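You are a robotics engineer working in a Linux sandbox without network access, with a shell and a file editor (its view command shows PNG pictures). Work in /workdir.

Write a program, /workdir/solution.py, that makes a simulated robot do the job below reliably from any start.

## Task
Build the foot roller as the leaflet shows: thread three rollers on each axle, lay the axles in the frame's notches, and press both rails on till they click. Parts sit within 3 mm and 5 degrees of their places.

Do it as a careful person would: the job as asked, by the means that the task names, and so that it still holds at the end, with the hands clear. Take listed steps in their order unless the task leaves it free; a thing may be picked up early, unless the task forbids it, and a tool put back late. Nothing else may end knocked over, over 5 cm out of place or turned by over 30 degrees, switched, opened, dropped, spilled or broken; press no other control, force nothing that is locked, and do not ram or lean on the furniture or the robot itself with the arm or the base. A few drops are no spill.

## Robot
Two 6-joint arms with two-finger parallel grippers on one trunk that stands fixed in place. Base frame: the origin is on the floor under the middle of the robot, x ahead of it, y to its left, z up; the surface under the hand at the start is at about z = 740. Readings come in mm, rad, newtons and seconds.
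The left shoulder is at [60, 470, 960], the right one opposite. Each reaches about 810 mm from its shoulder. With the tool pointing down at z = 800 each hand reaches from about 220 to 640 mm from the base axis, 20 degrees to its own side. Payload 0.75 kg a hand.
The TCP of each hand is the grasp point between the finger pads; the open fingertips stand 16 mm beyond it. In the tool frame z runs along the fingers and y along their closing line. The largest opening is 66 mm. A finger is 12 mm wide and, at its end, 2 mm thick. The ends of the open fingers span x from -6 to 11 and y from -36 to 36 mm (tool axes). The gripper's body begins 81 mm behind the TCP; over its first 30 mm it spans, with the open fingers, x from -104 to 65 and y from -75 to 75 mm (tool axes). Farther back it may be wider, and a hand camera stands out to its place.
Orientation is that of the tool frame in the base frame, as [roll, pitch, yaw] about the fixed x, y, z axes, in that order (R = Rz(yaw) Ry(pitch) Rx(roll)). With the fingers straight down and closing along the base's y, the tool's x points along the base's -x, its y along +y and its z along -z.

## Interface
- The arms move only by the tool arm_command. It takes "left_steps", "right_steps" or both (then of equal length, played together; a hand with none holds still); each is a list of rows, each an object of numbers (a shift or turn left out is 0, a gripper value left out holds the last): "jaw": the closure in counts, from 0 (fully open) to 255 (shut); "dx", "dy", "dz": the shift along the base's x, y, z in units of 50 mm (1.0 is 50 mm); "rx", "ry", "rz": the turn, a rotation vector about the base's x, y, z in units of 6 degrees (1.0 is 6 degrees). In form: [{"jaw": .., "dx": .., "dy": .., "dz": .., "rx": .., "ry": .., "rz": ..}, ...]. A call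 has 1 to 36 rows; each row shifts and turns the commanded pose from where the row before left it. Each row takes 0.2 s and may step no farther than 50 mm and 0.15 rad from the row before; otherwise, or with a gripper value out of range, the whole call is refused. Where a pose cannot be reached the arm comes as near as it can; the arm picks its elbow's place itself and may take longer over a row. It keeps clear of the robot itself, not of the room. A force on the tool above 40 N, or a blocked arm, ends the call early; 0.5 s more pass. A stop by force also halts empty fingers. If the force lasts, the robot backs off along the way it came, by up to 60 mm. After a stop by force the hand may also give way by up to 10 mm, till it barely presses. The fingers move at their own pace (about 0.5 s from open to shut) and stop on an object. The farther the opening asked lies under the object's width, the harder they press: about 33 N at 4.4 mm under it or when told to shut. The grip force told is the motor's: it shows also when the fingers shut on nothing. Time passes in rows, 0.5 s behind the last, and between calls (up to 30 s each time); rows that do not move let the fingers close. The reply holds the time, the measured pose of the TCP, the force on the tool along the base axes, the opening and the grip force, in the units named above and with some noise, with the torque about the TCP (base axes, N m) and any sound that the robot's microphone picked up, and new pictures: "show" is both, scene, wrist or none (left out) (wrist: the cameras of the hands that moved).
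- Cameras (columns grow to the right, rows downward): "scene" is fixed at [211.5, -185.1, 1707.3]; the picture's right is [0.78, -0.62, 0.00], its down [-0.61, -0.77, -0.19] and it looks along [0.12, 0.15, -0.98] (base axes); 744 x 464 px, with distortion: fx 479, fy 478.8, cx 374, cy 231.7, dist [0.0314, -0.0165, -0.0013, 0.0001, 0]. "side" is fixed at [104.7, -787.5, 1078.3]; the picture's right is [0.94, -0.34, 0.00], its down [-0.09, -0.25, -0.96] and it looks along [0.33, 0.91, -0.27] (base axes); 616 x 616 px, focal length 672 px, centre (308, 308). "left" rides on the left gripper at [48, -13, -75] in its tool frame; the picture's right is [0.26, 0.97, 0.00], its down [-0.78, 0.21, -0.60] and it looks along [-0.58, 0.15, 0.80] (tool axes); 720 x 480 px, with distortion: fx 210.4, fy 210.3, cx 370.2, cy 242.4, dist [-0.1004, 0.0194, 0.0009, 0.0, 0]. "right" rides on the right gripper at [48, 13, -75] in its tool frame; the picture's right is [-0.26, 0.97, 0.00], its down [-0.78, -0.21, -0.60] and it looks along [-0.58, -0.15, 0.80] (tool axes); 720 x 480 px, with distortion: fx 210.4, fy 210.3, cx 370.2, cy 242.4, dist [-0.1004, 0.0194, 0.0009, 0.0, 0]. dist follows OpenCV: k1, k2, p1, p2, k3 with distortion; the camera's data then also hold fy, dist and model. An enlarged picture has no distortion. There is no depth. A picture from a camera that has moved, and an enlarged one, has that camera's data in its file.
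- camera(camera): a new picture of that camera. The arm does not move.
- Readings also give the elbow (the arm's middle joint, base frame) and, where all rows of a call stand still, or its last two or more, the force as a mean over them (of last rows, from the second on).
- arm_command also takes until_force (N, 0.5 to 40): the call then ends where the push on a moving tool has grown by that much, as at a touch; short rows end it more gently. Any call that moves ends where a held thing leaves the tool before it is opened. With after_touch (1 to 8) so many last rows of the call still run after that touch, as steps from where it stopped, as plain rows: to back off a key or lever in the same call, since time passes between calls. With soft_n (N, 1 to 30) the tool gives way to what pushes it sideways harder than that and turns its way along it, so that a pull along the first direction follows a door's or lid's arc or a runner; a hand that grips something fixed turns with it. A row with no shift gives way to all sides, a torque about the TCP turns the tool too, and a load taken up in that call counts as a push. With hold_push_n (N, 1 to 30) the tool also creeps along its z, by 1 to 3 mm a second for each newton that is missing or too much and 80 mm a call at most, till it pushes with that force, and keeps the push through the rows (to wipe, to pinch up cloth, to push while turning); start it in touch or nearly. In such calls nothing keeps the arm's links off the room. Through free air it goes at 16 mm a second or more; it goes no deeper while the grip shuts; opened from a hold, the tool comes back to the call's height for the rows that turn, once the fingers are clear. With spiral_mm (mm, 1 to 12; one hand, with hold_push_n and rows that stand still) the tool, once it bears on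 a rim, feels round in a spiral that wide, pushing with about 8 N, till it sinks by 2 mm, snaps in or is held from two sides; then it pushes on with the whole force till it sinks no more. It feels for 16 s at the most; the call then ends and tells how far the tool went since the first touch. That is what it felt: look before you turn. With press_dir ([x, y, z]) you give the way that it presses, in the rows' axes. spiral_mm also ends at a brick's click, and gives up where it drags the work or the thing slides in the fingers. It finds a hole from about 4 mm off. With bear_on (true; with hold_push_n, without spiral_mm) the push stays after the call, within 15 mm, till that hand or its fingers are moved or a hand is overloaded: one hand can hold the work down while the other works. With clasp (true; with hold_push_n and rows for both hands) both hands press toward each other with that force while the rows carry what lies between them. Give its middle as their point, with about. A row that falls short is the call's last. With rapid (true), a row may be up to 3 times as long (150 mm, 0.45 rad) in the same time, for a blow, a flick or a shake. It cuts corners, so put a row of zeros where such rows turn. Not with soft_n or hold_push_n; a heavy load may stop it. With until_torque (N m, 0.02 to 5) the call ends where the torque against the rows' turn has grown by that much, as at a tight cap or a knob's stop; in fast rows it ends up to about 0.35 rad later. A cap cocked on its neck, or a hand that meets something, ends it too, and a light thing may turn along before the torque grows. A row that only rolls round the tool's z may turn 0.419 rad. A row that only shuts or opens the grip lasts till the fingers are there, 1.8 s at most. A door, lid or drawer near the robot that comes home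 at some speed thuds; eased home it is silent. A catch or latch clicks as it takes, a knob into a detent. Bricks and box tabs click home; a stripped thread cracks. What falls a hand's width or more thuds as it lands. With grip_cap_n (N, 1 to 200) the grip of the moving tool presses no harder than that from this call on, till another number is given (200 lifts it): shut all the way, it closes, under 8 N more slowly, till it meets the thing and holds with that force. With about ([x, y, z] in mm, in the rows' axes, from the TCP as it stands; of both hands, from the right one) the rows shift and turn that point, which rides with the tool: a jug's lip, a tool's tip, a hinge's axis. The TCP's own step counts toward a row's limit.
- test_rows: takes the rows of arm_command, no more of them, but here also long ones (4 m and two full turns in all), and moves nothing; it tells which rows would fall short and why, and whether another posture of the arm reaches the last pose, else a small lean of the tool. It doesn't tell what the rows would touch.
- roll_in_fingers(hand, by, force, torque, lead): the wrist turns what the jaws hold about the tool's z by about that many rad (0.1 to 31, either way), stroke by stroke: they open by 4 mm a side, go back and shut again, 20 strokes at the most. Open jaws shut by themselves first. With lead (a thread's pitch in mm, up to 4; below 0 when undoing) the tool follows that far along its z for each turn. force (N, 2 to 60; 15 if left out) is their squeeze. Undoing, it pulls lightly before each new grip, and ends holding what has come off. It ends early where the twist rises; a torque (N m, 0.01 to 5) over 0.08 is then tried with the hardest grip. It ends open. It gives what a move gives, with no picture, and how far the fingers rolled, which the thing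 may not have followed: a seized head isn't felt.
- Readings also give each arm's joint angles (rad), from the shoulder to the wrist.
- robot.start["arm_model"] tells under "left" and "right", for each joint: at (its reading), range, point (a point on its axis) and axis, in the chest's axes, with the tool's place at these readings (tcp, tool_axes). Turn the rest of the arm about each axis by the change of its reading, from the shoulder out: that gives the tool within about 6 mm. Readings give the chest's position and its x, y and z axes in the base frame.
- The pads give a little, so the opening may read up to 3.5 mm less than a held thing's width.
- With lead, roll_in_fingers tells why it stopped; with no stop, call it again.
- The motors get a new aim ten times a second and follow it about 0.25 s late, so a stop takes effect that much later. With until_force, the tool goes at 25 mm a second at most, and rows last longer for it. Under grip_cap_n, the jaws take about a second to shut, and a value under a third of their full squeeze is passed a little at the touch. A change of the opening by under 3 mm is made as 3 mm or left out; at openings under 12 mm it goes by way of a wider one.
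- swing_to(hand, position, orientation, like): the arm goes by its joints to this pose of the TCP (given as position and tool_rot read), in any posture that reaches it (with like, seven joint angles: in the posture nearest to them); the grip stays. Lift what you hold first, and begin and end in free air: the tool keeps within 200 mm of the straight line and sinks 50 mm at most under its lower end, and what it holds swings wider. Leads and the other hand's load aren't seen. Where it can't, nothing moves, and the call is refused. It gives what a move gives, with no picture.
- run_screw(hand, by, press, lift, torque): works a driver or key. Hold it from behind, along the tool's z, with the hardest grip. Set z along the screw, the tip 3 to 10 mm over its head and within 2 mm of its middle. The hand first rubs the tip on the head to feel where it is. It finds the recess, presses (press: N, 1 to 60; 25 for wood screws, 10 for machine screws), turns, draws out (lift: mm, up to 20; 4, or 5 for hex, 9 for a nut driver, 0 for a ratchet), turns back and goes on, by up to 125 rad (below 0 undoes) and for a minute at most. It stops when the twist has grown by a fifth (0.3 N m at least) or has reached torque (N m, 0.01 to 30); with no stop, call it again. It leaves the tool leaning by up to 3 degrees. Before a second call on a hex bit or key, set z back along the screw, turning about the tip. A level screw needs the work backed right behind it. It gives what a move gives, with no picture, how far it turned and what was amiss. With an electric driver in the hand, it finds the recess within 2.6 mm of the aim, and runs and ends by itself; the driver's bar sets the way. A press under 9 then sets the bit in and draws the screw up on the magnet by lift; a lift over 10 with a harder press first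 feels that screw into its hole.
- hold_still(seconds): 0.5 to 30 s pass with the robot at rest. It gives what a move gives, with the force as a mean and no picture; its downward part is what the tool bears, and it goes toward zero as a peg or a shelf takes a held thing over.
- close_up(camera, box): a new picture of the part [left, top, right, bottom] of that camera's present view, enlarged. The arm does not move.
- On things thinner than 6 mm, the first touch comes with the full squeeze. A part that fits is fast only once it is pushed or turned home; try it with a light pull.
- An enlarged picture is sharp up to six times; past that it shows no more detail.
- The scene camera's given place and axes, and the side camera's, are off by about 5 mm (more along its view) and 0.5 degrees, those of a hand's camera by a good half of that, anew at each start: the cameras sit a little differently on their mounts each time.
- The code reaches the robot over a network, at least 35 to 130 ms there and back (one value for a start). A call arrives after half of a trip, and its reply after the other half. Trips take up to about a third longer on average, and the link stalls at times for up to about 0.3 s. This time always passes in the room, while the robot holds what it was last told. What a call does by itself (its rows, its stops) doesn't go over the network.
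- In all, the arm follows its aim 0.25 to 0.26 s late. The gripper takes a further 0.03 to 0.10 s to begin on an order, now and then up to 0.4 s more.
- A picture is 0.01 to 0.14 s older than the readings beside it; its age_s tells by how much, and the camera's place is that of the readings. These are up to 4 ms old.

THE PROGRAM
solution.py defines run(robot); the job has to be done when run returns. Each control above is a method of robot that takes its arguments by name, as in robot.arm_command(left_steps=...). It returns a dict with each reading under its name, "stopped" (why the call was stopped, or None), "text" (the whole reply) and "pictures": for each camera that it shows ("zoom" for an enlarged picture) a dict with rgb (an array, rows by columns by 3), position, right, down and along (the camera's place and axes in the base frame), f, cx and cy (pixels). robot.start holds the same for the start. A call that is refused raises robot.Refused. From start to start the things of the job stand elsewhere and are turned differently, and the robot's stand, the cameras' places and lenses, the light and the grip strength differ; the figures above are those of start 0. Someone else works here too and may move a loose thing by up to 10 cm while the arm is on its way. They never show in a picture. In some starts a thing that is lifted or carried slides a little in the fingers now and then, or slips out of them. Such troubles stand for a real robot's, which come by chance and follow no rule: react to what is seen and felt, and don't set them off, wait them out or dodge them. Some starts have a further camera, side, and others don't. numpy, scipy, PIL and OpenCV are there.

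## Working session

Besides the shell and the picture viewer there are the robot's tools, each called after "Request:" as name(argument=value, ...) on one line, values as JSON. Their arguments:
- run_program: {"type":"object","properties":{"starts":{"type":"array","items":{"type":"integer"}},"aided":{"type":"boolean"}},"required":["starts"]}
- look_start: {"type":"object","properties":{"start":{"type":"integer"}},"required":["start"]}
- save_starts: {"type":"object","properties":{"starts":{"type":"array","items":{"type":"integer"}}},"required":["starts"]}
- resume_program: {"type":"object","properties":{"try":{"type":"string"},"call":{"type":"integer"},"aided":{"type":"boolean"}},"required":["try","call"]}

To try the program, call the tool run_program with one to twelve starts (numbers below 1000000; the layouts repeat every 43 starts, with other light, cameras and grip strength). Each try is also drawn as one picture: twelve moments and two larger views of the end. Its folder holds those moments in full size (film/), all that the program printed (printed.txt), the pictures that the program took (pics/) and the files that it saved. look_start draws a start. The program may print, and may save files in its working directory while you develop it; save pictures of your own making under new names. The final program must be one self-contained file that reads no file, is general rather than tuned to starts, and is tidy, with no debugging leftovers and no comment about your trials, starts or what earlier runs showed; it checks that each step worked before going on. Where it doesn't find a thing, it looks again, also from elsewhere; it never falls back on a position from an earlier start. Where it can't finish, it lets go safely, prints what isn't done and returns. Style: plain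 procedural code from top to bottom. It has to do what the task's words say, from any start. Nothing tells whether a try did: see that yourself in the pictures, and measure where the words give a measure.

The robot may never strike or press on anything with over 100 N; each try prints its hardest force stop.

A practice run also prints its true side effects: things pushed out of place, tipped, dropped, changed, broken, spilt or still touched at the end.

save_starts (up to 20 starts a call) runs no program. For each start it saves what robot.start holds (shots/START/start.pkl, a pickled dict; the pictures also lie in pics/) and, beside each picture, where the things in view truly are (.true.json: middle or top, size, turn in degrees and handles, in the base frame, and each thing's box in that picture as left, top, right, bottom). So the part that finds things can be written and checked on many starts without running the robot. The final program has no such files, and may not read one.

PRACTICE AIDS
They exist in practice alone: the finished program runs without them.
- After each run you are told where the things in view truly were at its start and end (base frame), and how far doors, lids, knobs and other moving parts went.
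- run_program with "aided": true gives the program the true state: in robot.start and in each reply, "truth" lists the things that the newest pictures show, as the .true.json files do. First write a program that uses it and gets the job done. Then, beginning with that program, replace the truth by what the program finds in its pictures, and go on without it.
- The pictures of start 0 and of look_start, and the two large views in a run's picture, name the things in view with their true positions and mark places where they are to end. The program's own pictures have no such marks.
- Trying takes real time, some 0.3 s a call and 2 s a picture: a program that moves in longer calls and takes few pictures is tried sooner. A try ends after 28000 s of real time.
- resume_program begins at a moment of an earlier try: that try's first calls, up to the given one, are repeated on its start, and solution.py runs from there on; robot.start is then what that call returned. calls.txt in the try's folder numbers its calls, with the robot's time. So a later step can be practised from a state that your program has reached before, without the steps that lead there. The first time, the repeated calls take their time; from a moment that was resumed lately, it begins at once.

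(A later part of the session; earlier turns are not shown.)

```bash
cd /workdir && cat src/g_find.py src/c_see.py
```

```text
# ---------------------------------------------------------------- finding things

GROOVES, GROOVE_START, GROOVE_END = (-70, 0, 70), -120, 115
IN_GROOVE = (1.5, 0.2, 0.2, 0.01, 0.2, 0.2)
WORK_AREA = (np.array([400, 0, TABLE]), 480)
PLAN_SIZE, PLAN_HEIGHT = 440, TABLE + 22
TINT_SPREADS = np.array([(0.05, 0.05, 0.13), (0.09, 0.1, 0.12), (0.1, 0.1, 0.08), (0.25, 0.12, 0.15),
                         (0.18, 0.18, 0.15), (0.07, 0.08, 0.1), (0.05, 0.06, 0.16), (0.01, 0.01, 0.01)])
LOOKOUTS = ((60, 220, 0, 0, -10), (60, 150, 50, 0, 0), (90, 150, -50, 15, -15), (80, 130, 0, -20, -10))


def corners_of(body):
    """The parts of a body and its riders as (kind, corners in the body's axes), the highest last."""
    parts = [(part['kind'], apply(between(body, rider), part['ends'].reshape(-1, 3)))
             for rider in riders(body) for part in rider['shape']]
    return sorted(parts, key=lambda part: part[1][:, 2].max())


def draw(canvas, pixels, value):
    cv2.fillConvexPoly(canvas, cv2.convexHull((16 * pixels).astype(np.int32)), value, shift=4)


def along_ray(eye, points, height):
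    """Where the lines of sight to the points pass a height."""
    return eye + (points - eye) * (height - eye[2]) / (points[..., 2:] - eye[2])


def note_background():
    """Keeps the first picture of the table, and where the parts lay in it."""
    picture = photo(W['scene'])
    used = np.zeros(picture['rgb'].shape[:2], np.uint8)
    for body in things():
        for _, corners in corners_of(body):
            draw(used, project(picture, apply(between(W['scene'], body), corners)), 1)
    W['background'] = picture['features'], cv2.dilate(used, np.ones((9, 9)))


def not_background():
    """The places in the scene picture where a part can be: it has changed there, or parts lay there at first."""
    before, used = W['background']
    change = photo(W['scene'])['features'] - before
    change = cv2.GaussianBlur(change - np.median(change, (0, 1)), (0, 0), 1)
    return np.clip(np.linalg.norm(change / (0.035, 0.035, 0.015), axis=2) - 1, used, 1).astype(np.float32)


def plan_view(picture, camera, centre, reach):
    """The picture laid out on a level square, with the mat, the greenest large thing, as its colour standard.
    Gives how well each place has each colour, which places known things explain, and the brightness."""
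    C, ticks = place(camera), np.linspace(-reach, reach, PLAN_SIZE)
    grid = np.dstack([*np.meshgrid(centre[0] + ticks, centre[1] + ticks), np.full((PLAN_SIZE,) * 2, PLAN_HEIGHT)])
    local = apply(inv(C), grid)
    shown = in_picture(picture, local)

    def laid_out(image, lens):
        return cv2.remap(image, np.where(shown[..., None], project(lens, local), 0).astype(np.float32), None, cv2.INTER_LINEAR)

    plan = laid_out(picture['features'], picture)
    green = cv2.blur(-plan[..., 0] - plan[..., 1], (7, 7))
    low, high = np.percentile(green[shown], (78, 90))
    plan += TINTS[0] - np.median(plan[shown & (green >= low) & (green <= high)], 0)
    odds = np.exp(-0.5 * (((plan[:, :, None] - TINTS) / TINT_SPREADS) ** 2).sum(-1))
    shares = (odds / (odds.max(-1, keepdims=True) + 0.03) * shown[..., None]).transpose(2, 0, 1).astype(np.float32)
    if camera is W['scene'] and 'background' in W:
        shares *= laid_out(not_background(), camera['lens'])
    explained = np.zeros((len(KINDS), PLAN_SIZE, PLAN_SIZE), np.uint8)
    for body in things():
        for part in body['shape']:
            points = along_ray(C[:3, 3], apply(place(body), part['ends'].reshape(-1, 3)), PLAN_HEIGHT)
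            draw(explained[part['kind']], (points[:, :2] - centre[:2] + reach) / (ticks[1] - ticks[0]), 1 + (body is not W['rack']))
    explained[[STEEL, BLACK]] = explained[[STEEL, BLACK]].max(0)
    return shares, explained, plan[..., 2]


def ribs(brightness, turn, pitch):
    """How clearly each place has the stripes of a ribbed roller that lies in this direction."""
    rows, columns = np.indices(brightness.shape) * pitch
    phase = 2 * np.pi / RIB_PITCH * (columns * np.cos(np.radians(turn)) + rows * np.sin(np.radians(turn)))
    relief = np.tanh((brightness - cv2.GaussianBlur(brightness, (0, 0), 2.5 / pitch)) / 0.008)
    strength = np.hypot(*(cv2.GaussianBlur(np.float32(relief * wave(phase)), (0, 0), 5 / pitch) for wave in (np.sin, np.cos)))
    return np.clip((strength - 0.1) / 0.2, 0, 1)


def sightings(thing, picture, camera, centre, reach):
    """Where the plan view looks most like the thing seen from above, as (score, point, turn), the best first."""
    shares, explained, brightness = plan_view(picture, camera, centre, reach)
    parts, pitch, found = corners_of(thing), 2 * reach / (PLAN_SIZE - 1), []
    corners = np.vstack([points for _, points in parts])
    margin = 3 + 0.3 * np.ptp(corners[:, 2])
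    half = int((np.linalg.norm(corners[:, :2], axis=1).max() + margin + 8) / pitch)
    for turn in range(-90, 90, 4 if half * pitch > 70 else 10):
        drawing = np.zeros((2 * half + 1,) * 2, np.uint8)
        for kind, points in parts:
            draw(drawing, apply(rz(turn), points)[:, :2] / pitch + half, kind)
        outside = cv2.distanceTransform(np.uint8(drawing == 0), cv2.DIST_L2, 3) * pitch
        ring, score = (outside > margin) & (outside < margin + 7), 0
        for kind in np.unique(drawing)[1:]:
            evidence = shares[kind] * (explained[kind] == 0)
            if KINDS[kind] == 'wood' and thing['name'] in ('ribbed', 'axle'):
                evidence = np.maximum(0.8 * evidence, shares[kind] * (explained[kind] < 2) * ribs(brightness, turn, pitch))
            inside = drawing == kind
            kernel = (inside - ring * inside.sum() / ring.sum()) / np.count_nonzero(drawing)
            score += cv2.filter2D(evidence, -1, kernel.astype(np.float32), borderType=cv2.BORDER_CONSTANT)
        _, best, _, pixel = cv2.minMaxLoc(score)
        found.append((best, np.r_[centre[:2] - reach + pitch * np.array(pixel), PLAN_HEIGHT], turn))
    distinct = []
    for option in sorted(found, key=lambda option: -option[0]):
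        if all(np.linalg.norm(option[1] - point) > 20 or abs(wrapped(option[2] - turn, 180)) > 25 for _, point, turn in distinct):
            distinct.append(option)
    return [option for option in distinct[:4] if option[0] > max(0.3, 0.75 * distinct[0][0])]


def come_to_rest(thing, eye, point, turn):
    """Puts a thing that was seen at a point into the groove there, or else on the highest things under its two halves."""
    parts = [points for _, points in corners_of(thing)]
    (_, _, low), (length, _, high) = np.vstack(parts).min(0), np.vstack(parts).max(0)
    if low < -10:
        T = inv(place(W['rack'])) @ pose(along_ray(eye, point, TABLE + ROLLER_HEIGHT)) @ rz(turn)
        inside = GROOVE_START < T[0, 3] < GROOVE_END - (63 if thing.get('row') else 0)
        for y in GROOVES:
            if inside and abs(T[1, 3] - y) + abs(T[1, 0]) * (length - ROLLER_LENGTH / 2) < 12:
                return put(thing, pose((T[0, 3], y, ROLLER_HEIGHT)), (2.5,) + IN_GROOVE[1:], W['rack'])
    xs = np.linspace(0.1, 1, 16) * (length - (5 if thing.get('row') else 15))
    belly = np.array([min([0] + [points[:, 2].min() for points in parts if x < points[:, 0].max()]) for x in xs])
    below = [] if thing['name'] in ('rack', 'stand', 'frame') else obstacles()[:-1]
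    height = -min(low, 0)
    for _ in range(3):
        T = pose((*along_ray(eye, point, TABLE + height + (low + high) / 2)[:2], TABLE)) @ rz(turn)
        hits = first_hits(T[:3, 3] + (0, 0, 10000), apply(T, np.outer(np.r_[xs, -xs], (1, 0, 0))), below)[0]
        ahead, behind = 10000 * (1 - np.minimum(hits, 1)).reshape(2, -1) - belly
        slopes = (ahead - behind[:, None]) / (xs + xs[:, None])
        heights = ahead - slopes * xs
        height, slope = heights.max(), slopes.flat[heights.argmax()]
    doubt = 0.3 + 0.07 * (height + min(low, 0))
    put(thing, raised(T, height) @ ry(-np.degrees(np.arctan(slope))), (6, 6, doubt, 0.05, 0.4 * doubt, 200 / length))


def share_errors(thing, camera):
    """A thing that was placed by one picture is off by as much as that camera is."""
    T, S = place(thing), sensitivity(camera)
    shift, ray = S[:3] + np.cross(S[3:].T, T[:3, 3]).T, T[:3, 3] - place(camera)[:3, 3]
    link = np.eye(len(W['x']))
    link[thing['at']][:3] += T[:3, :3].T @ (shift - np.outer(ray / ray[2], shift[2]))
    W['P'] = link @ W['P'] @ link.T


def doubt_place(thing, times=1):
    """One picture can mislead, most of all about where the ends of a long thing are."""
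    loosen(thing, times * np.array((2, 0.3, 0.1, 0, 0, 0.3) if thing['on'] else (3, 1, 0.3, 0, 0.1, 0.6)))


def allow_sliding(axle):
    """In a fall, an axle may have slid through its rollers, and they may have parted."""
    rollers = [roller for roller in riders(axle) if roller is not axle]
    slide = np.zeros(len(W['x']))
    slide[[body['at'].start for body in (axle, *rollers)]] = (5, -5, -5, -5)
    W['P'] += np.outer(slide, slide)
    for roller in rollers:
        loosen(roller, (3, 0, 0, 0, 0, 0))


def search(thing, camera, centre, reach):
    """Looks for a lost thing in one picture: first by its colours, then by its outline. A rail that has strayed may
    lie on any side. Places where the thing has been missed count for less."""
    picture, group, options = photo(camera, centre, reach), riders(thing), []
    sides = [dict(roll=roll, shape=shape) for roll, shape in RAILS.items() if thing['name'] == 'rail' and thing['strayed']]
    for side in sides or [{}]:
        thing.update(side)
        for score, point, turn in sightings(thing, picture, camera, centre, reach):
            come_to_rest(thing, place(camera)[:3, 3], point, turn)
            if thing['on'] is None:
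                share_errors(thing, camera)
            for body in group:
                body['lost'] = False
            result = fit(picture, camera, group + things(thing))
            match = likeness(result['tally'][:len(group)])
            score -= 0.1 * sum(np.linalg.norm(miss - place(thing)[:2, 3]) < 20 for miss in thing['misses'])
            options.append(dict(result, score=score + match, match=match, lie=dict(side, T=thing['T'], on=thing['on'])))
            for body in group:
                body['lost'] = True
    dev_search(thing, camera, reach, options)  # DEV
    best = max((option for option in options if option['match'] >= 0.4), key=lambda option: option['score'], default=None)
    if best is None or best['score'] < 0.95:
        return False
    thing.update(best['lie'])
    W['P'] = best['P']
    adopt(best['x'])
    for body, tally in zip(group, best['tally']):
        body.update(lost=False, tally=tally)
    if thing.get('row'):
        allow_sliding(thing)
    if reach > 200 or thing.get('row'):
        doubt_place(thing, 2)
        look(camera, place(thing)[:3, 3], 150)
    doubt_place(thing)
    return True


def look_over(hand, point, lookout):
    """Brings a hand's camera over a point of the table."""
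    back, height, turn, lean, pitch = lookout
    line = pose((*point[:2], TABLE + height)) @ rz(bearing(hand, point))
    options = [line @ pose((-back - more, 0, 0)) @ ry(pitch) @ rx(lean) @ rz(turn) @ DOWN for more in range(-90, 400, 15)]
    park(other(hand))
    travel(hand, options[int(np.argmin([strain(hand, T) + abs(number - 6) / 4 for number, T in enumerate(options)]))], gap=66)


def find(thing):
    """Looks for a lost thing near its last place and all over the table, from above and then from the hands."""
    last = place(thing)[:3, 3]
    areas = [(last, 165)] * (thing['name'] in ('axle', *ROLLERS)) + [WORK_AREA]
    if any(search(thing, W['scene'], *area) for area in areas):
        return True
    for hand in sorted(W['hands'], key=lambda hand: np.linalg.norm(hand['shoulder'] - last)):
        for point in (last, hand['shoulder'] * (1, 0.4, 1) + (300, 0, 0)) * (hand['held'] is None):
            look_over(hand, point, LOOKOUTS[0])
            found = search(thing, hand['camera'], point, 260) or any(search(thing, W['scene'], *area) for area in areas)
            if found:
                park(hand)
                return True
        park(hand)
    return False


def find_lost():
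    """Finds all that has been lost from sight. An axle that cannot be found with its rollers has shed them."""
    for thing in W['bodies']:
        if thing['lost'] and not (thing['on'] and thing['on']['lost']) and not find(thing):
            if thing.get('row') and not thing['misses']:
                for roller in riders(thing):
                    lose(roller)
                thing.update(BARE_AXLE)
            thing['misses'].clear()
            raise Trouble(f"the {thing['name']} cannot be found")


def add_lost(name, shape, near, **more):
    body = add_body(name, shape, pose(near), np.ones(6), **more)
    body['lost'] = True
    return body


def survey():
    """Finds the rack, the frame, the stand and the rails, and then the rollers and axles on their holders."""
    if 'rack' not in W:
        middle = WORK_AREA[0]
        W.update(rack=add_lost('rack', RACK, middle), frame=add_lost('frame', FRAME, middle, width=16, load=0),
                 stand=add_lost('stand', STAND, middle), rails=[add_lost('rail', RAILS[0], middle, **RAIL) for _ in BOTH])
    find_lost()
    if 'rollers' not in W:
        W['rollers'] = [add_lost(kind, ROLLERS[kind], place(W['rack'])[:3, 3], **ROLLER)
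                        for kind in sorted(sum(ROWS, ()), key=lambda kind: kind == 'ribbed')]
        W['axles'] = [add_lost('axle', AXLE, place(W['stand'])[:3, 3], **BARE_AXLE) for _ in ROWS]
        find_lost()
    if 'background' not in W:
        note_background()


def calibrate():
    """Each hand looks at the parts from several sides, which shows the errors of its joints and camera."""
    for hand in W['hands']:
        holder = min((W['rack'], W['stand']), key=lambda body: np.linalg.norm(place(body)[:3, 3] - hand['shoulder']))
        point = (0.65 * place(holder) + 0.35 * place(W['frame']))[:3, 3]
        if not hand['calibrated']:
            for lookout in LOOKOUTS:
                look_over(hand, point, lookout)
                look(hand['camera'], retries=8)
            hand['calibrated'] = True
            dev_errors(hand)  # DEV
            park(hand)


# ---------------------------------------------------------------- fitting outlines to pictures

def project(picture, points):
    """Pixels of points given in the camera's axes."""
    depth = np.maximum(points[..., 2], 1e-3)
    x, y = points[..., 0] / depth, points[..., 1] / depth
    if picture.get('dist') is not None:
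        k1, k2, p1, p2, k3 = picture['dist']
        r = x * x + y * y
        s = 1 + k1 * r + k2 * r ** 2 + k3 * r ** 3
        x, y = x * s + 2 * p1 * x * y + p2 * (r + 2 * x * x), y * s + p1 * (r + 2 * y * y) + 2 * p2 * x * y
    return np.stack([x * picture['f'] + picture['cx'], y * picture.get('fy', picture['f']) + picture['cy']], -1) - 0.5


def in_picture(picture, points):
    pixels, size = project(picture, points), np.array(picture['rgb'].shape[1::-1])
    return ((points[..., 2] > 10) & (np.hypot(points[..., 0], points[..., 1]) < 2.2 * points[..., 2])
            & (pixels > 4).all(-1) & (pixels < size - 5).all(-1))


def arm_links(hand):
    """Boxes round the upper arm and the forearm."""
    ends = hand['places'][[1, 2, 4]]
    return [solid([end + 42 * np.array(corner) for end in ends[i:i + 2] for corner in itertools.product(BOTH, repeat=3)],
                  'unknown') for i in (0, 1)]


def scenery(camera):
    """Everything that can stand in a camera's view, as (pose, shape)."""
    own = camera['on']
    return ([(place(body), body['shape']) for body in W['bodies'] if body is not own and not body['lost']]
            + [(np.eye(4), arm_links(hand)) for hand in W['hands'] if hand is not own])


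def first_hits(eye, points, shapes):
    """For the ray to each point: at what part of the way it first meets a body, and that body's kind."""
    rays = points - eye
    units = rays / np.linalg.norm(rays, axis=1)[:, None]
    nearest, kinds = np.full(len(points), np.inf), np.zeros(len(points), int)
    for T, shape in shapes:
        origin, local = T[:3, :3].T @ (eye - T[:3, 3]), units @ T[:3, :3]
        for part in shape:
            middle = part['middle'] - origin
            i = np.nonzero(middle @ middle - (local @ middle) ** 2 < part['radius'] ** 2)[0]
            if len(i):
                slope = rays[i] @ T[:3, :3] @ part['planes'][:, :3].T
                t = -(part['planes'] @ np.r_[origin, 1]) / np.where(np.abs(slope) < 1e-9, 1e-9, slope)
                enter, leave = np.where(slope < 0, t, 0).max(1), np.where(slope >= 0, t, np.inf).min(1)
                hit = (enter < leave) & (enter < nearest[i])
                nearest[i[hit]], kinds[i[hit]] = enter[hit], part['kind']
    return nearest, kinds


def silhouette(part, eye, spacing):
    """Points round a convex part as seen from the eye, spacing rad apart, with their outward normals."""
    facing = part['faces'] @ np.r_[eye, 1] > 0
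    a, b = part['ends'][facing[:, 0] != facing[:, 1]].transpose(1, 0, 2)
    normals = np.cross(a - eye, b - eye)
    areas = np.linalg.norm(normals, axis=1)
    normals *= (np.sign(normals @ (eye - part['middle'])) / (areas + 1e-9))[:, None]
    marks = np.r_[0, np.cumsum(np.arctan2(areas, ((a - eye) * (b - eye)).sum(1)))]
    stops = np.arange(spacing / 2, marks[-1], spacing)
    i = np.searchsorted(marks, stops) - 1
    return a[i] + (b[i] - a[i]) * ((stops - marks[i]) / np.diff(marks)[i])[:, None], normals[i]


def outlines(picture, camera, bodies):
    """The visible outline points of the bodies: pixel, normal, expected colour step and how the unknowns move it."""
    C = place(camera)
    eye, to_camera, found = C[:3, 3], inv(C), []
    for number, body in enumerate(bodies):
        T = place(body)
        for part in body['shape']:
            if part['kind'] != UNKNOWN:
                points, normals = silhouette(part, apply(inv(T), eye), 6 / picture['f'])
                labels = np.tile([number, part['kind'], part['rough']], (len(points), 1))
                found.append(np.hstack([apply(T, points), normals @ T[:3, :3].T, labels]))
    found = np.vstack(found)
    found = found[in_picture(picture, apply(to_camera, found[:, :3]))]
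    if not len(found):
        return dict(owner=[])
    points, normals, kind = found[:, :3], found[:, 3:6], found[:, 7].astype(int)
    distance = np.linalg.norm(points - eye, axis=1)
    aside = normals * (2.5 * distance / picture['f'])[:, None]
    hits, kinds = first_hits(eye, np.vstack([points - 0.2 * aside, points + aside]), scenery(camera))
    (inner, outer), (own, behind) = np.split(hits, 2), np.split(kinds, 2)
    shown = (inner > 1 - 6 / distance) & (outer > 1 - 3 / distance) & (own == kind) & (behind != kind) & (behind != UNKNOWN)
    points, normals, owner = points[shown], normals[shown], found[shown, 6].astype(int)
    local = apply(to_camera, points)
    pixels = project(picture, local)
    slopes = np.stack([100 * (project(picture, local + 0.01 * to_camera[:3, k]) - pixels) for k in range(3)], -1)
    across = np.einsum('nij,nj->ni', slopes, np.cross(normals, points - eye))[:, ::-1] * (1, -1)
    across *= np.sign(np.einsum('ni,nij,nj->n', across, slopes, normals))[:, None] / np.linalg.norm(across, axis=1)[:, None]
    pull = np.einsum('ni,nij->nj', across, slopes)
    moves = np.array([sensitivity(body) for body in bodies]) - sensitivity(camera)
    return dict(owner=owner, pixels=pixels, across=across, step=(TINTS[kind] - TINTS[behind])[shown],
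                shiny=((kind == STEEL) | (behind == STEEL))[shown],
                jacobian=np.einsum('ni,nij->nj', np.hstack([pull, np.cross(points, pull)]), moves[owner]),
                blur=np.hypot(0.7, found[shown, 8] * np.linalg.norm(pull, axis=1)))


def edges_across(picture, outline, reach):
    """Along each outline point's normal: where colour steps of the expected kind lie, and how clear they are."""
    weights = np.where(outline['shiny'][:, None], (1, 1, 0.35), 1)  # steel may look bright or dark
    across, step = outline['across'], outline['step'] * weights
    offsets = np.arange(-reach - 3, reach + 4)
    grid = (outline['pixels'][:, None, None] + offsets[:, None, None] * across[:, None, None]
            + np.array([-2, 0, 2])[:, None] * (across[:, ::-1] * (1, -1))[:, None, None])
    grid = grid.astype(np.float32).reshape(len(across), -1, 2)
    line = cv2.remap(picture['features'], grid[..., 0], grid[..., 1], cv2.INTER_LINEAR, borderMode=cv2.BORDER_REPLICATE)
    line = line.reshape(len(across), len(offsets), 3, 3).mean(2) * weights[:, None]
    change = (line[:, :-4] + line[:, 1:-3] - line[:, 3:-1] - line[:, 4:]) / 2
    size = np.linalg.norm(step, axis=1)[:, None]
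    along = (change * step[:, None]).sum(2) / size
    likeness = np.clip((along / (np.linalg.norm(change, axis=2) + 1e-6) - 0.5) / 0.35, 0, 1)
    strength = np.minimum(along / size * likeness / 0.6, 1)[:, 1:-1]
    before, here, after = along[:, :-2], along[:, 1:-1], along[:, 2:]
    exact = offsets[3:-3] + np.clip(0.5 * (before - after) / np.minimum(before - 2 * here + after, -1e-6), -0.5, 0.5)
    bias = 0.3 * np.tanh(step[:, 2:] / 0.1)
    return exact - bias, np.where((here > before) & (here >= after) & (strength > 0.3), strength, 0)


def adopt(x):
    W['x'] = x
    set_arms()


def fit(picture, camera, bodies, start=None):
    """Draws the outlines onto the edges, from far to near. Gives the filter's new state and, for each
    body, how many of its outline points show and how many of them lie on an edge."""
    prior, root = W['x'].copy(), np.linalg.cholesky(W['P'])
    z = np.zeros(len(prior)) if start is None else start.copy()
    for wide, narrow in ((1, 0.4), (0.4, 0.12), (0.12, 0.02), (0.02, 0)):
        adopt(prior + root @ z)
        outline = outlines(picture, camera, bodies)
        adopt(prior)
        if len(outline['owner']) < 5:
            return dict(x=prior, P=W['P'], tally=np.zeros((len(bodies), 2)))
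        J = outline['jacobian'] @ root
        doubt = np.minimum(np.linalg.norm(J, axis=1), 25)
        offsets, clear = edges_across(picture, outline, int(3 * np.hypot(outline['blur'], wide * doubt).max()) + 1)
        step = np.zeros(len(z))
        for share in np.linspace(wide, narrow, 8):
            width = np.hypot(outline['blur'], share * doubt)
            miss = offsets - (J @ step)[:, None]
            odds = clear * np.exp(-0.5 * (miss / width[:, None]) ** 2)
            weight = 1 / (odds.sum(1) + 0.15) / (6 * width ** 2)
            normal = (J.T * weight * odds.sum(1)) @ J + np.eye(len(z))
            step += np.linalg.solve(normal, J.T @ (weight * (odds * miss).sum(1)) - z - step)
        z += step
    matched = (clear * np.exp(-0.5 * (miss / (1.5 * width[:, None])) ** 2)).max(1) > 0.3
    W['last'] = (outline, matched, offsets[np.arange(len(miss)), odds.argmax(1)] - J @ step, z)  # DEV
    P = root @ np.linalg.solve(normal, root.T)
    return dict(x=prior + root @ z, P=(P + P.T) / 2,
                tally=np.c_[np.bincount(outline['owner'], None, len(bodies)), np.bincount(outline['owner'], matched, len(bodies))])
```

```bash
cd /workdir && cat dev/hooks.py dev/drop.py dev/pl.py dev/ed.py build.py st.sh dev/q4.py
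```

```text
# ---- dev hooks
import pickle, time, traceback, copy
np.set_printoptions(precision=1, suppress=True, linewidth=200)
_out = open('out.txt', 'w')
DEV = dict(n=0, calls=0, truth=[], save=True, drives=[], troubles=0, max_troubles=7, aided=False, t0=time.process_time())
def log(*a):
    _out.write('%3d ' % DEV['calls'] + ' '.join(' '.join(str(x).split()) for x in a) + '\n'); _out.flush()
class Spy:
    def __init__(s, robot):
        s.robot = robot; s.start = robot.start; s.Refused = robot.Refused; DEV['aided'] = 'truth' in robot.start
    def __getattr__(s, k):
        def f(**a):
            r = getattr(s.robot, k)(**a); DEV['calls'] += 1; DEV['truth'] = r.get('truth') or []
            if r.get('stopped'): log('STOP', r['stopped'])
            if r.get('heard'): log('HEARD', r['heard'])
            return r
        return f
def dev_draw(picture, name):
    o, m, e, z = W['last']; s = 1.5
    im = cv2.resize(cv2.convertScaleAbs(picture['rgb'][..., ::-1], alpha=1.3), None, fx=s, fy=s, interpolation=cv2.INTER_CUBIC)
    for u, h in zip(o['pixels'], m): cv2.circle(im, tuple(int(v) for v in ((u + .5) * s - .5) * 16), 18, (0, 255, 0) if h else (0, 0, 255), -1, cv2.LINE_AA, 4)
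    cv2.imwrite(name, im, [1, 80])
def dev_after(picture, camera, bodies, shown, matched):
    DEV['n'] += 1
    log('  look', DEV['n'], camera['name'], 'f%d' % picture['f'], ' '.join('%s%s:%d/%d' % ('*' * any(rides_on(b, h) for h in W['hands']), b['name'][:3], m, s) for b, s, m in zip(bodies, shown, matched) if s > 0))
    if DEV['save'] and shown.sum(): dev_draw(picture, 'look%03d.jpg' % DEV['n'])
def dev_search(thing, camera, reach, options):
    log('  search', thing['name'], camera['name'], reach, ' '.join('%.2f/%.2f@%s' % (o['score'], o['match'], np.r_[o['T'][:3, 3], heading(o['T'])].round()) for o in options))
def dev_errors(hand):
    log('errors', hand['name'], np.degrees(W['x'][hand['errors']][:6]), 1e3 * W['x'][hand['errors']][6:10], W['x'][hand['errors']][10:], W['x'][hand['camera']['at']])
TRUE_NAME = {'frame': 'roller frame', 'rail': 'keeper rail', 'axle': 'roller axle', 'ribbed': 'ribbed roller', 'knobbly': 'knobbly roller', 'smooth': 'smooth roller'}
def dev_truth(*bodies):
    if not DEV['aided']: return
    if not DEV['truth']: W['robot'].camera(camera='scene')
    for b in bodies:
        T = place(b); p = apply(T, (0, 0, {'frame': 26, 'rail': 7}.get(b['name'], 0)))
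        c = [t for t in DEV['truth'] if t['name'] == TRUE_NAME[b['name']]]
        if c:
            t = min(c, key=lambda t: np.linalg.norm(t['centre'] - p))
            log('  TRUE', b['name'], t['centre'], t['yaw'], t['tilt'], 'est-true', p - t['centre'], 'hd %.1f pitch %.1f' % (heading(T), np.degrees(np.arcsin(T[2, 0]))))
        else: log('  TRUE', b['name'], 'not in view', p)
def dev_plan(thing, plan):
    d = lambda w, T: str(w['hand']['name']) + str(attitude(w['hand'], T @ w['grip']).round()) + ' off %.0f' % (w['grip'] @ [4, 0, 8, 1])[0]
    log('PLAN', thing['name'], 'cost %.1f' % plan['cost'], 'take', d(plan['take'], level(place(thing)) @ plan['take'].get('side', np.eye(4))), 'put', d(plan['put'], plan['put']['tool'] @ inv(plan['put']['grip'])), *(('give', d(plan['take'], plan['given']), d(plan['put'], plan['taken'])) if 'given' in plan else ()))
def dev_held(reply): pass
def dev_drive(hand, path, T, way, rows):
    DEV['drives'].append(dict(n=DEV['calls'] + 1, hand=hand['name'], q0=hand['q'], aim0=inverse_linkage(hand, hand['aim']), path=np.array(path), aim=inverse_linkage(hand, T), way=way, rows=rows, load=hand['load'], tau=weight_torques(hand, path[-1])))
def dev_driven(hand):
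    DEV['drives'][-1].update(q=hand['q'], force=hand['force'])
def dev_ckpt(name):
    log('CKPT', name, 'cpu %.0f' % (time.process_time() - DEV['t0']))
    if not DEV.get('shown'):
        DEV['shown'] = 1; dev_truth(*[b for b in W['bodies'] if b['name'] in TRUE_NAME])
    pickle.dump(({k: ({} if k == 'photos' else v) for k, v in W.items() if k not in ('robot', 'last')}, DEV['calls'], DEV['n']), open('ck_%s_%d.pkl' % (name, DEV['calls']), 'wb'))
def dev_resume(robot, path):
    w, DEV['calls'], DEV['n'] = pickle.load(open(path, 'rb')); W.clear(); W.update(w, robot=robot)
class Enough(BaseException): pass
def dev_trouble(trouble):
    log('TROUBLE', trouble, '|', ' < '.join(f.name for f in traceback.extract_tb(trouble.__traceback__)[:0:-1]))
    if not isinstance(trouble, Trouble): log(traceback.format_exc())
    dev_ckpt('trouble'); DEV['troubles'] += 1
    if DEV['troubles'] >= DEV['max_troubles']: raise Enough()
def main(robot):
    set_up(robot); work()
def run(robot):
    try: main(Spy(robot))
    except Enough: print('enough')
    except Exception: log(traceback.format_exc()); print(traceback.format_exc()[-300:])
    log('END cpu %.0f' % (time.process_time() - DEV['t0']))
    pickle.dump(DEV['drives'], open('drives.pkl', 'wb'))


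# ---- fault injection: lets go of the held thing on the way
_fetch, _command = fetch, command
INJ = dict(rng=None, wait=None, p=0.3, left=5)
def fetch(thing, plan):
    if INJ['rng'] is None: INJ['rng'] = np.random.default_rng(int(abs(W['scene']['T'][0, 3]) * 1000))
    r = INJ['rng']; INJ['wait'] = None
    if r.random() < INJ['p'] * (1.5 if thing.get('row') else 0.8) and INJ['left']:
        INJ['wait'] = int(r.integers(4, 8)) if r.random() < 0.45 else int(r.integers(8, 30))
    return _fetch(thing, plan)
def command(hand, rows, **options):
    if hand['held'] and INJ['wait'] is not None and not other(hand)['held']:
        if INJ['wait'] < len(rows):
            k = INJ['wait']; INJ['wait'] = None; INJ['left'] -= 1
            log('INJECT', hand['held']['name'], hand['held'].get('row'))
            W['robot'].arm_command(**{hand['name'] + '_steps': rows[:k] + [dict(rows[k], **jaw(hand['held']['width'] + 8)), {}]})
            try: _command(hand, [jaw(0), {}, {}])
            finally: start_afresh(hand); log('   at', place(hand)[:3, 3])
            raise Trouble('still held')
        INJ['wait'] -= len(rows)
    return _command(hand, rows, **options)
DEV['max_troubles'] = 14
exec(open('dev/lib.py').read())
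OUT=[]
def log(*a):
    if a[0]=='DRAG': OUT.append('DRAG%s(%.0f,%.1f)'%(a[1][:2].round().astype(int),a[2],a[3]))
def nothing(*a,**k): pass
dev_ckpt=dev_truth=dev_plan=park=travel=look=look_round=confirm=settle=loosen=start_afresh=nothing
def world(n):
    set_up(fake(n));T=truth(n)
    get=lambda k:[t for t in T if t['name']==k]
    for h in W['hands']: h['force']=0
    flat=np.ones(6);f=get('roller frame')[0];sm=get('smooth roller')[0]['centre'];o=np.array([sm[0]-508,sm[1]-225,0])
    W['frame']=add_body('frame',FRAME,pose(f['centre'][:2]+[TABLE],(0,0,f['yaw'])),flat,width=16,load=0)
    W['rack']=add_body('rack',RACK,pose(o+[430,155,TABLE]),flat);W['stand']=add_body('stand',STAND,pose(o+[420,-270,TABLE]),flat)
    W['rails']=[add_body('rail',RAIL,pose(t['centre'][:2]+[TABLE],(0,0,t['yaw'])),flat,width=16,load=.03) for t in get('keeper rail')]
    W['axles']=[add_body('axle',AXLE,pose(o+[420,y,762]),flat,**BARE_AXLE) for y in (-231,-271,-307)]
    K=dict(r='ribbed',k='knobbly',s='smooth')
    W['rollers']=[add_body(K[k],ROLLERS[K[k]],pose((x,y,28)),flat,W['rack'],width=40,load=.03) for (y,x),k in zip(itertools.product(GROOVES,(-78,0,78)),'rkkkkrrrs')]
def fetch(thing,plan):
    OUT.append('%s:%s%.0f'%(thing['name'][:2],plan['take']['hand']['name'][0]+(plan['put']['hand']['name'][0] if 'given' in plan else ''),plan['cost']) if plan['cost']<np.inf else thing['name']+':INF')
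    if plan['cost']==np.inf: raise Trouble()
    h=plan['put']['hand'];put(thing,inv(plan['put']['grip']),np.ones(6),h);h['T']=plan['put']['tool'];h['held']=thing;return h
def take_hold(thing,way):
    h=way['hand'];h['T']=way['tool'];put(thing,between(h,thing),np.ones(6),h)
def move(hand,goal,*a,**k): hand['T']=goal
def let_go(hand,*a): hand['held']=None
bring_over=hover=look_at_held=check_seat=nothing
def push_along(y,start,end,r,pushed):
    o=ways(None, pushing(r), in_groove(start, y), 0, apart=pushed, onward=(in_groove(end, y) - in_groove(start, y))[:3, 3])
    OUT.append('p%.0f'%o[0]['cost']);return o[0]['hand'],end
def press(rail,side):
    o=ways(rail, PRESSING, on_wall(side)@pose((0,0,21)), 0);OUT.append('P%.0f/%.0f'%(o[0]['cost'],np.degrees(np.arccos(min(1,-o[0]['grip'][2,2])))));rail['home']=True
for n in map(int,sys.argv[1:]):
    OUT.clear();world(n);t=time.time()
    try: thread_axles();OUT.append('|');lay_axles();OUT.append('|');fit_rails()
    except Trouble: pass
    print(n,' '.join(o for o in OUT if o not in('p1','p2')),'%.0fs'%(time.time()-t),flush=True)
def sub(p,a,b,n=1):
    p='/workdir/src/'+p;s=open(p).read();assert s.count(a)>=1 and (n==0 or s.count(a)==n),(p,s.count(a),a);open(p,'w').write(s.replace(a,b))
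def redo(p,name,text):
    import re
    p='/workdir/src/'+p;s=open(p).read();m=re.search(r'^def %s\(.*?(?=\n\n\n|\n\Z)'%name,s,re.S|re.M);assert m,name
    t=text.strip('\n');open(p,'w').write(s[:m.start()]+t+s[m.end()+(0 if t else 3):])
import sys,glob
src=''.join(open(f).read() for f in sorted(glob.glob('/workdir/src/[a-y]_*.py')))
if len(sys.argv)>1:
    src+=open('/workdir/dev/hooks.py').read()+''.join(open(f).read() for f in sys.argv[1:])
else:
    src=''.join(l for l in src.splitlines(True) if not l.rstrip().endswith('# DEV'))
compile(src,'solution.py','exec');open('/workdir/solution.py','w').write(src);print(len(src.splitlines()),'lines')
#!/bin/bash
# summary of the runs with this number
for d in /workdir/runs/$1_start*; do echo "== $(basename $d): $(tail -1 $d/out.txt)"; grep -E "${2:-TROUBLE|STOP|HEARD|DRAG|Traceback}" $d/out.txt | cut -c1-${3:-170} | head -${4:-14}; done
import re,sys,glob,numpy as np
np.set_printoptions(precision=1,suppress=True,linewidth=200)
for d in sys.argv[1:]:
    L=open(d+'/out.txt').read().split('\n');out=[]
    for i,l in enumerate(L):
        if 'TRUE frame' in l and sum('TRUE axle' in x for x in L[i-4:i]) and sum('TRUE' in x for x in L[i-4:i])==4 and 'sits' in L[i+1]:
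            g=lambda x:(np.array(eval(re.search(r'\[[^]]*\]',x).group())),np.array(re.search(r'est-true \[([^]]*)\]',x).group(1).split(),float),float(re.search(r'hd (\S+)',x).group(1)))
            try:
                f,fe,hd=g(l);u=np.array([-np.sin(np.radians(hd)),np.cos(np.radians(hd)),0])
                P=[g(x) for x in L[i-4:i]]
            except Exception: continue
            t=[(p-f)@u for p,e,h in P];e=[(p+e-f-fe)@u for p,e,h in P]
            s=np.sign(u@[1,-.3,0]) 
            out.append('ax %+.1f(%+.1f) ro %+.1f(%+.1f) sp %.0f'%(s*t[3],s*e[3],s*np.mean(t[:3]),s*np.mean(e[:3]),np.ptp(t[:3])))
    print(d[-7:],' | '.join(out))
```

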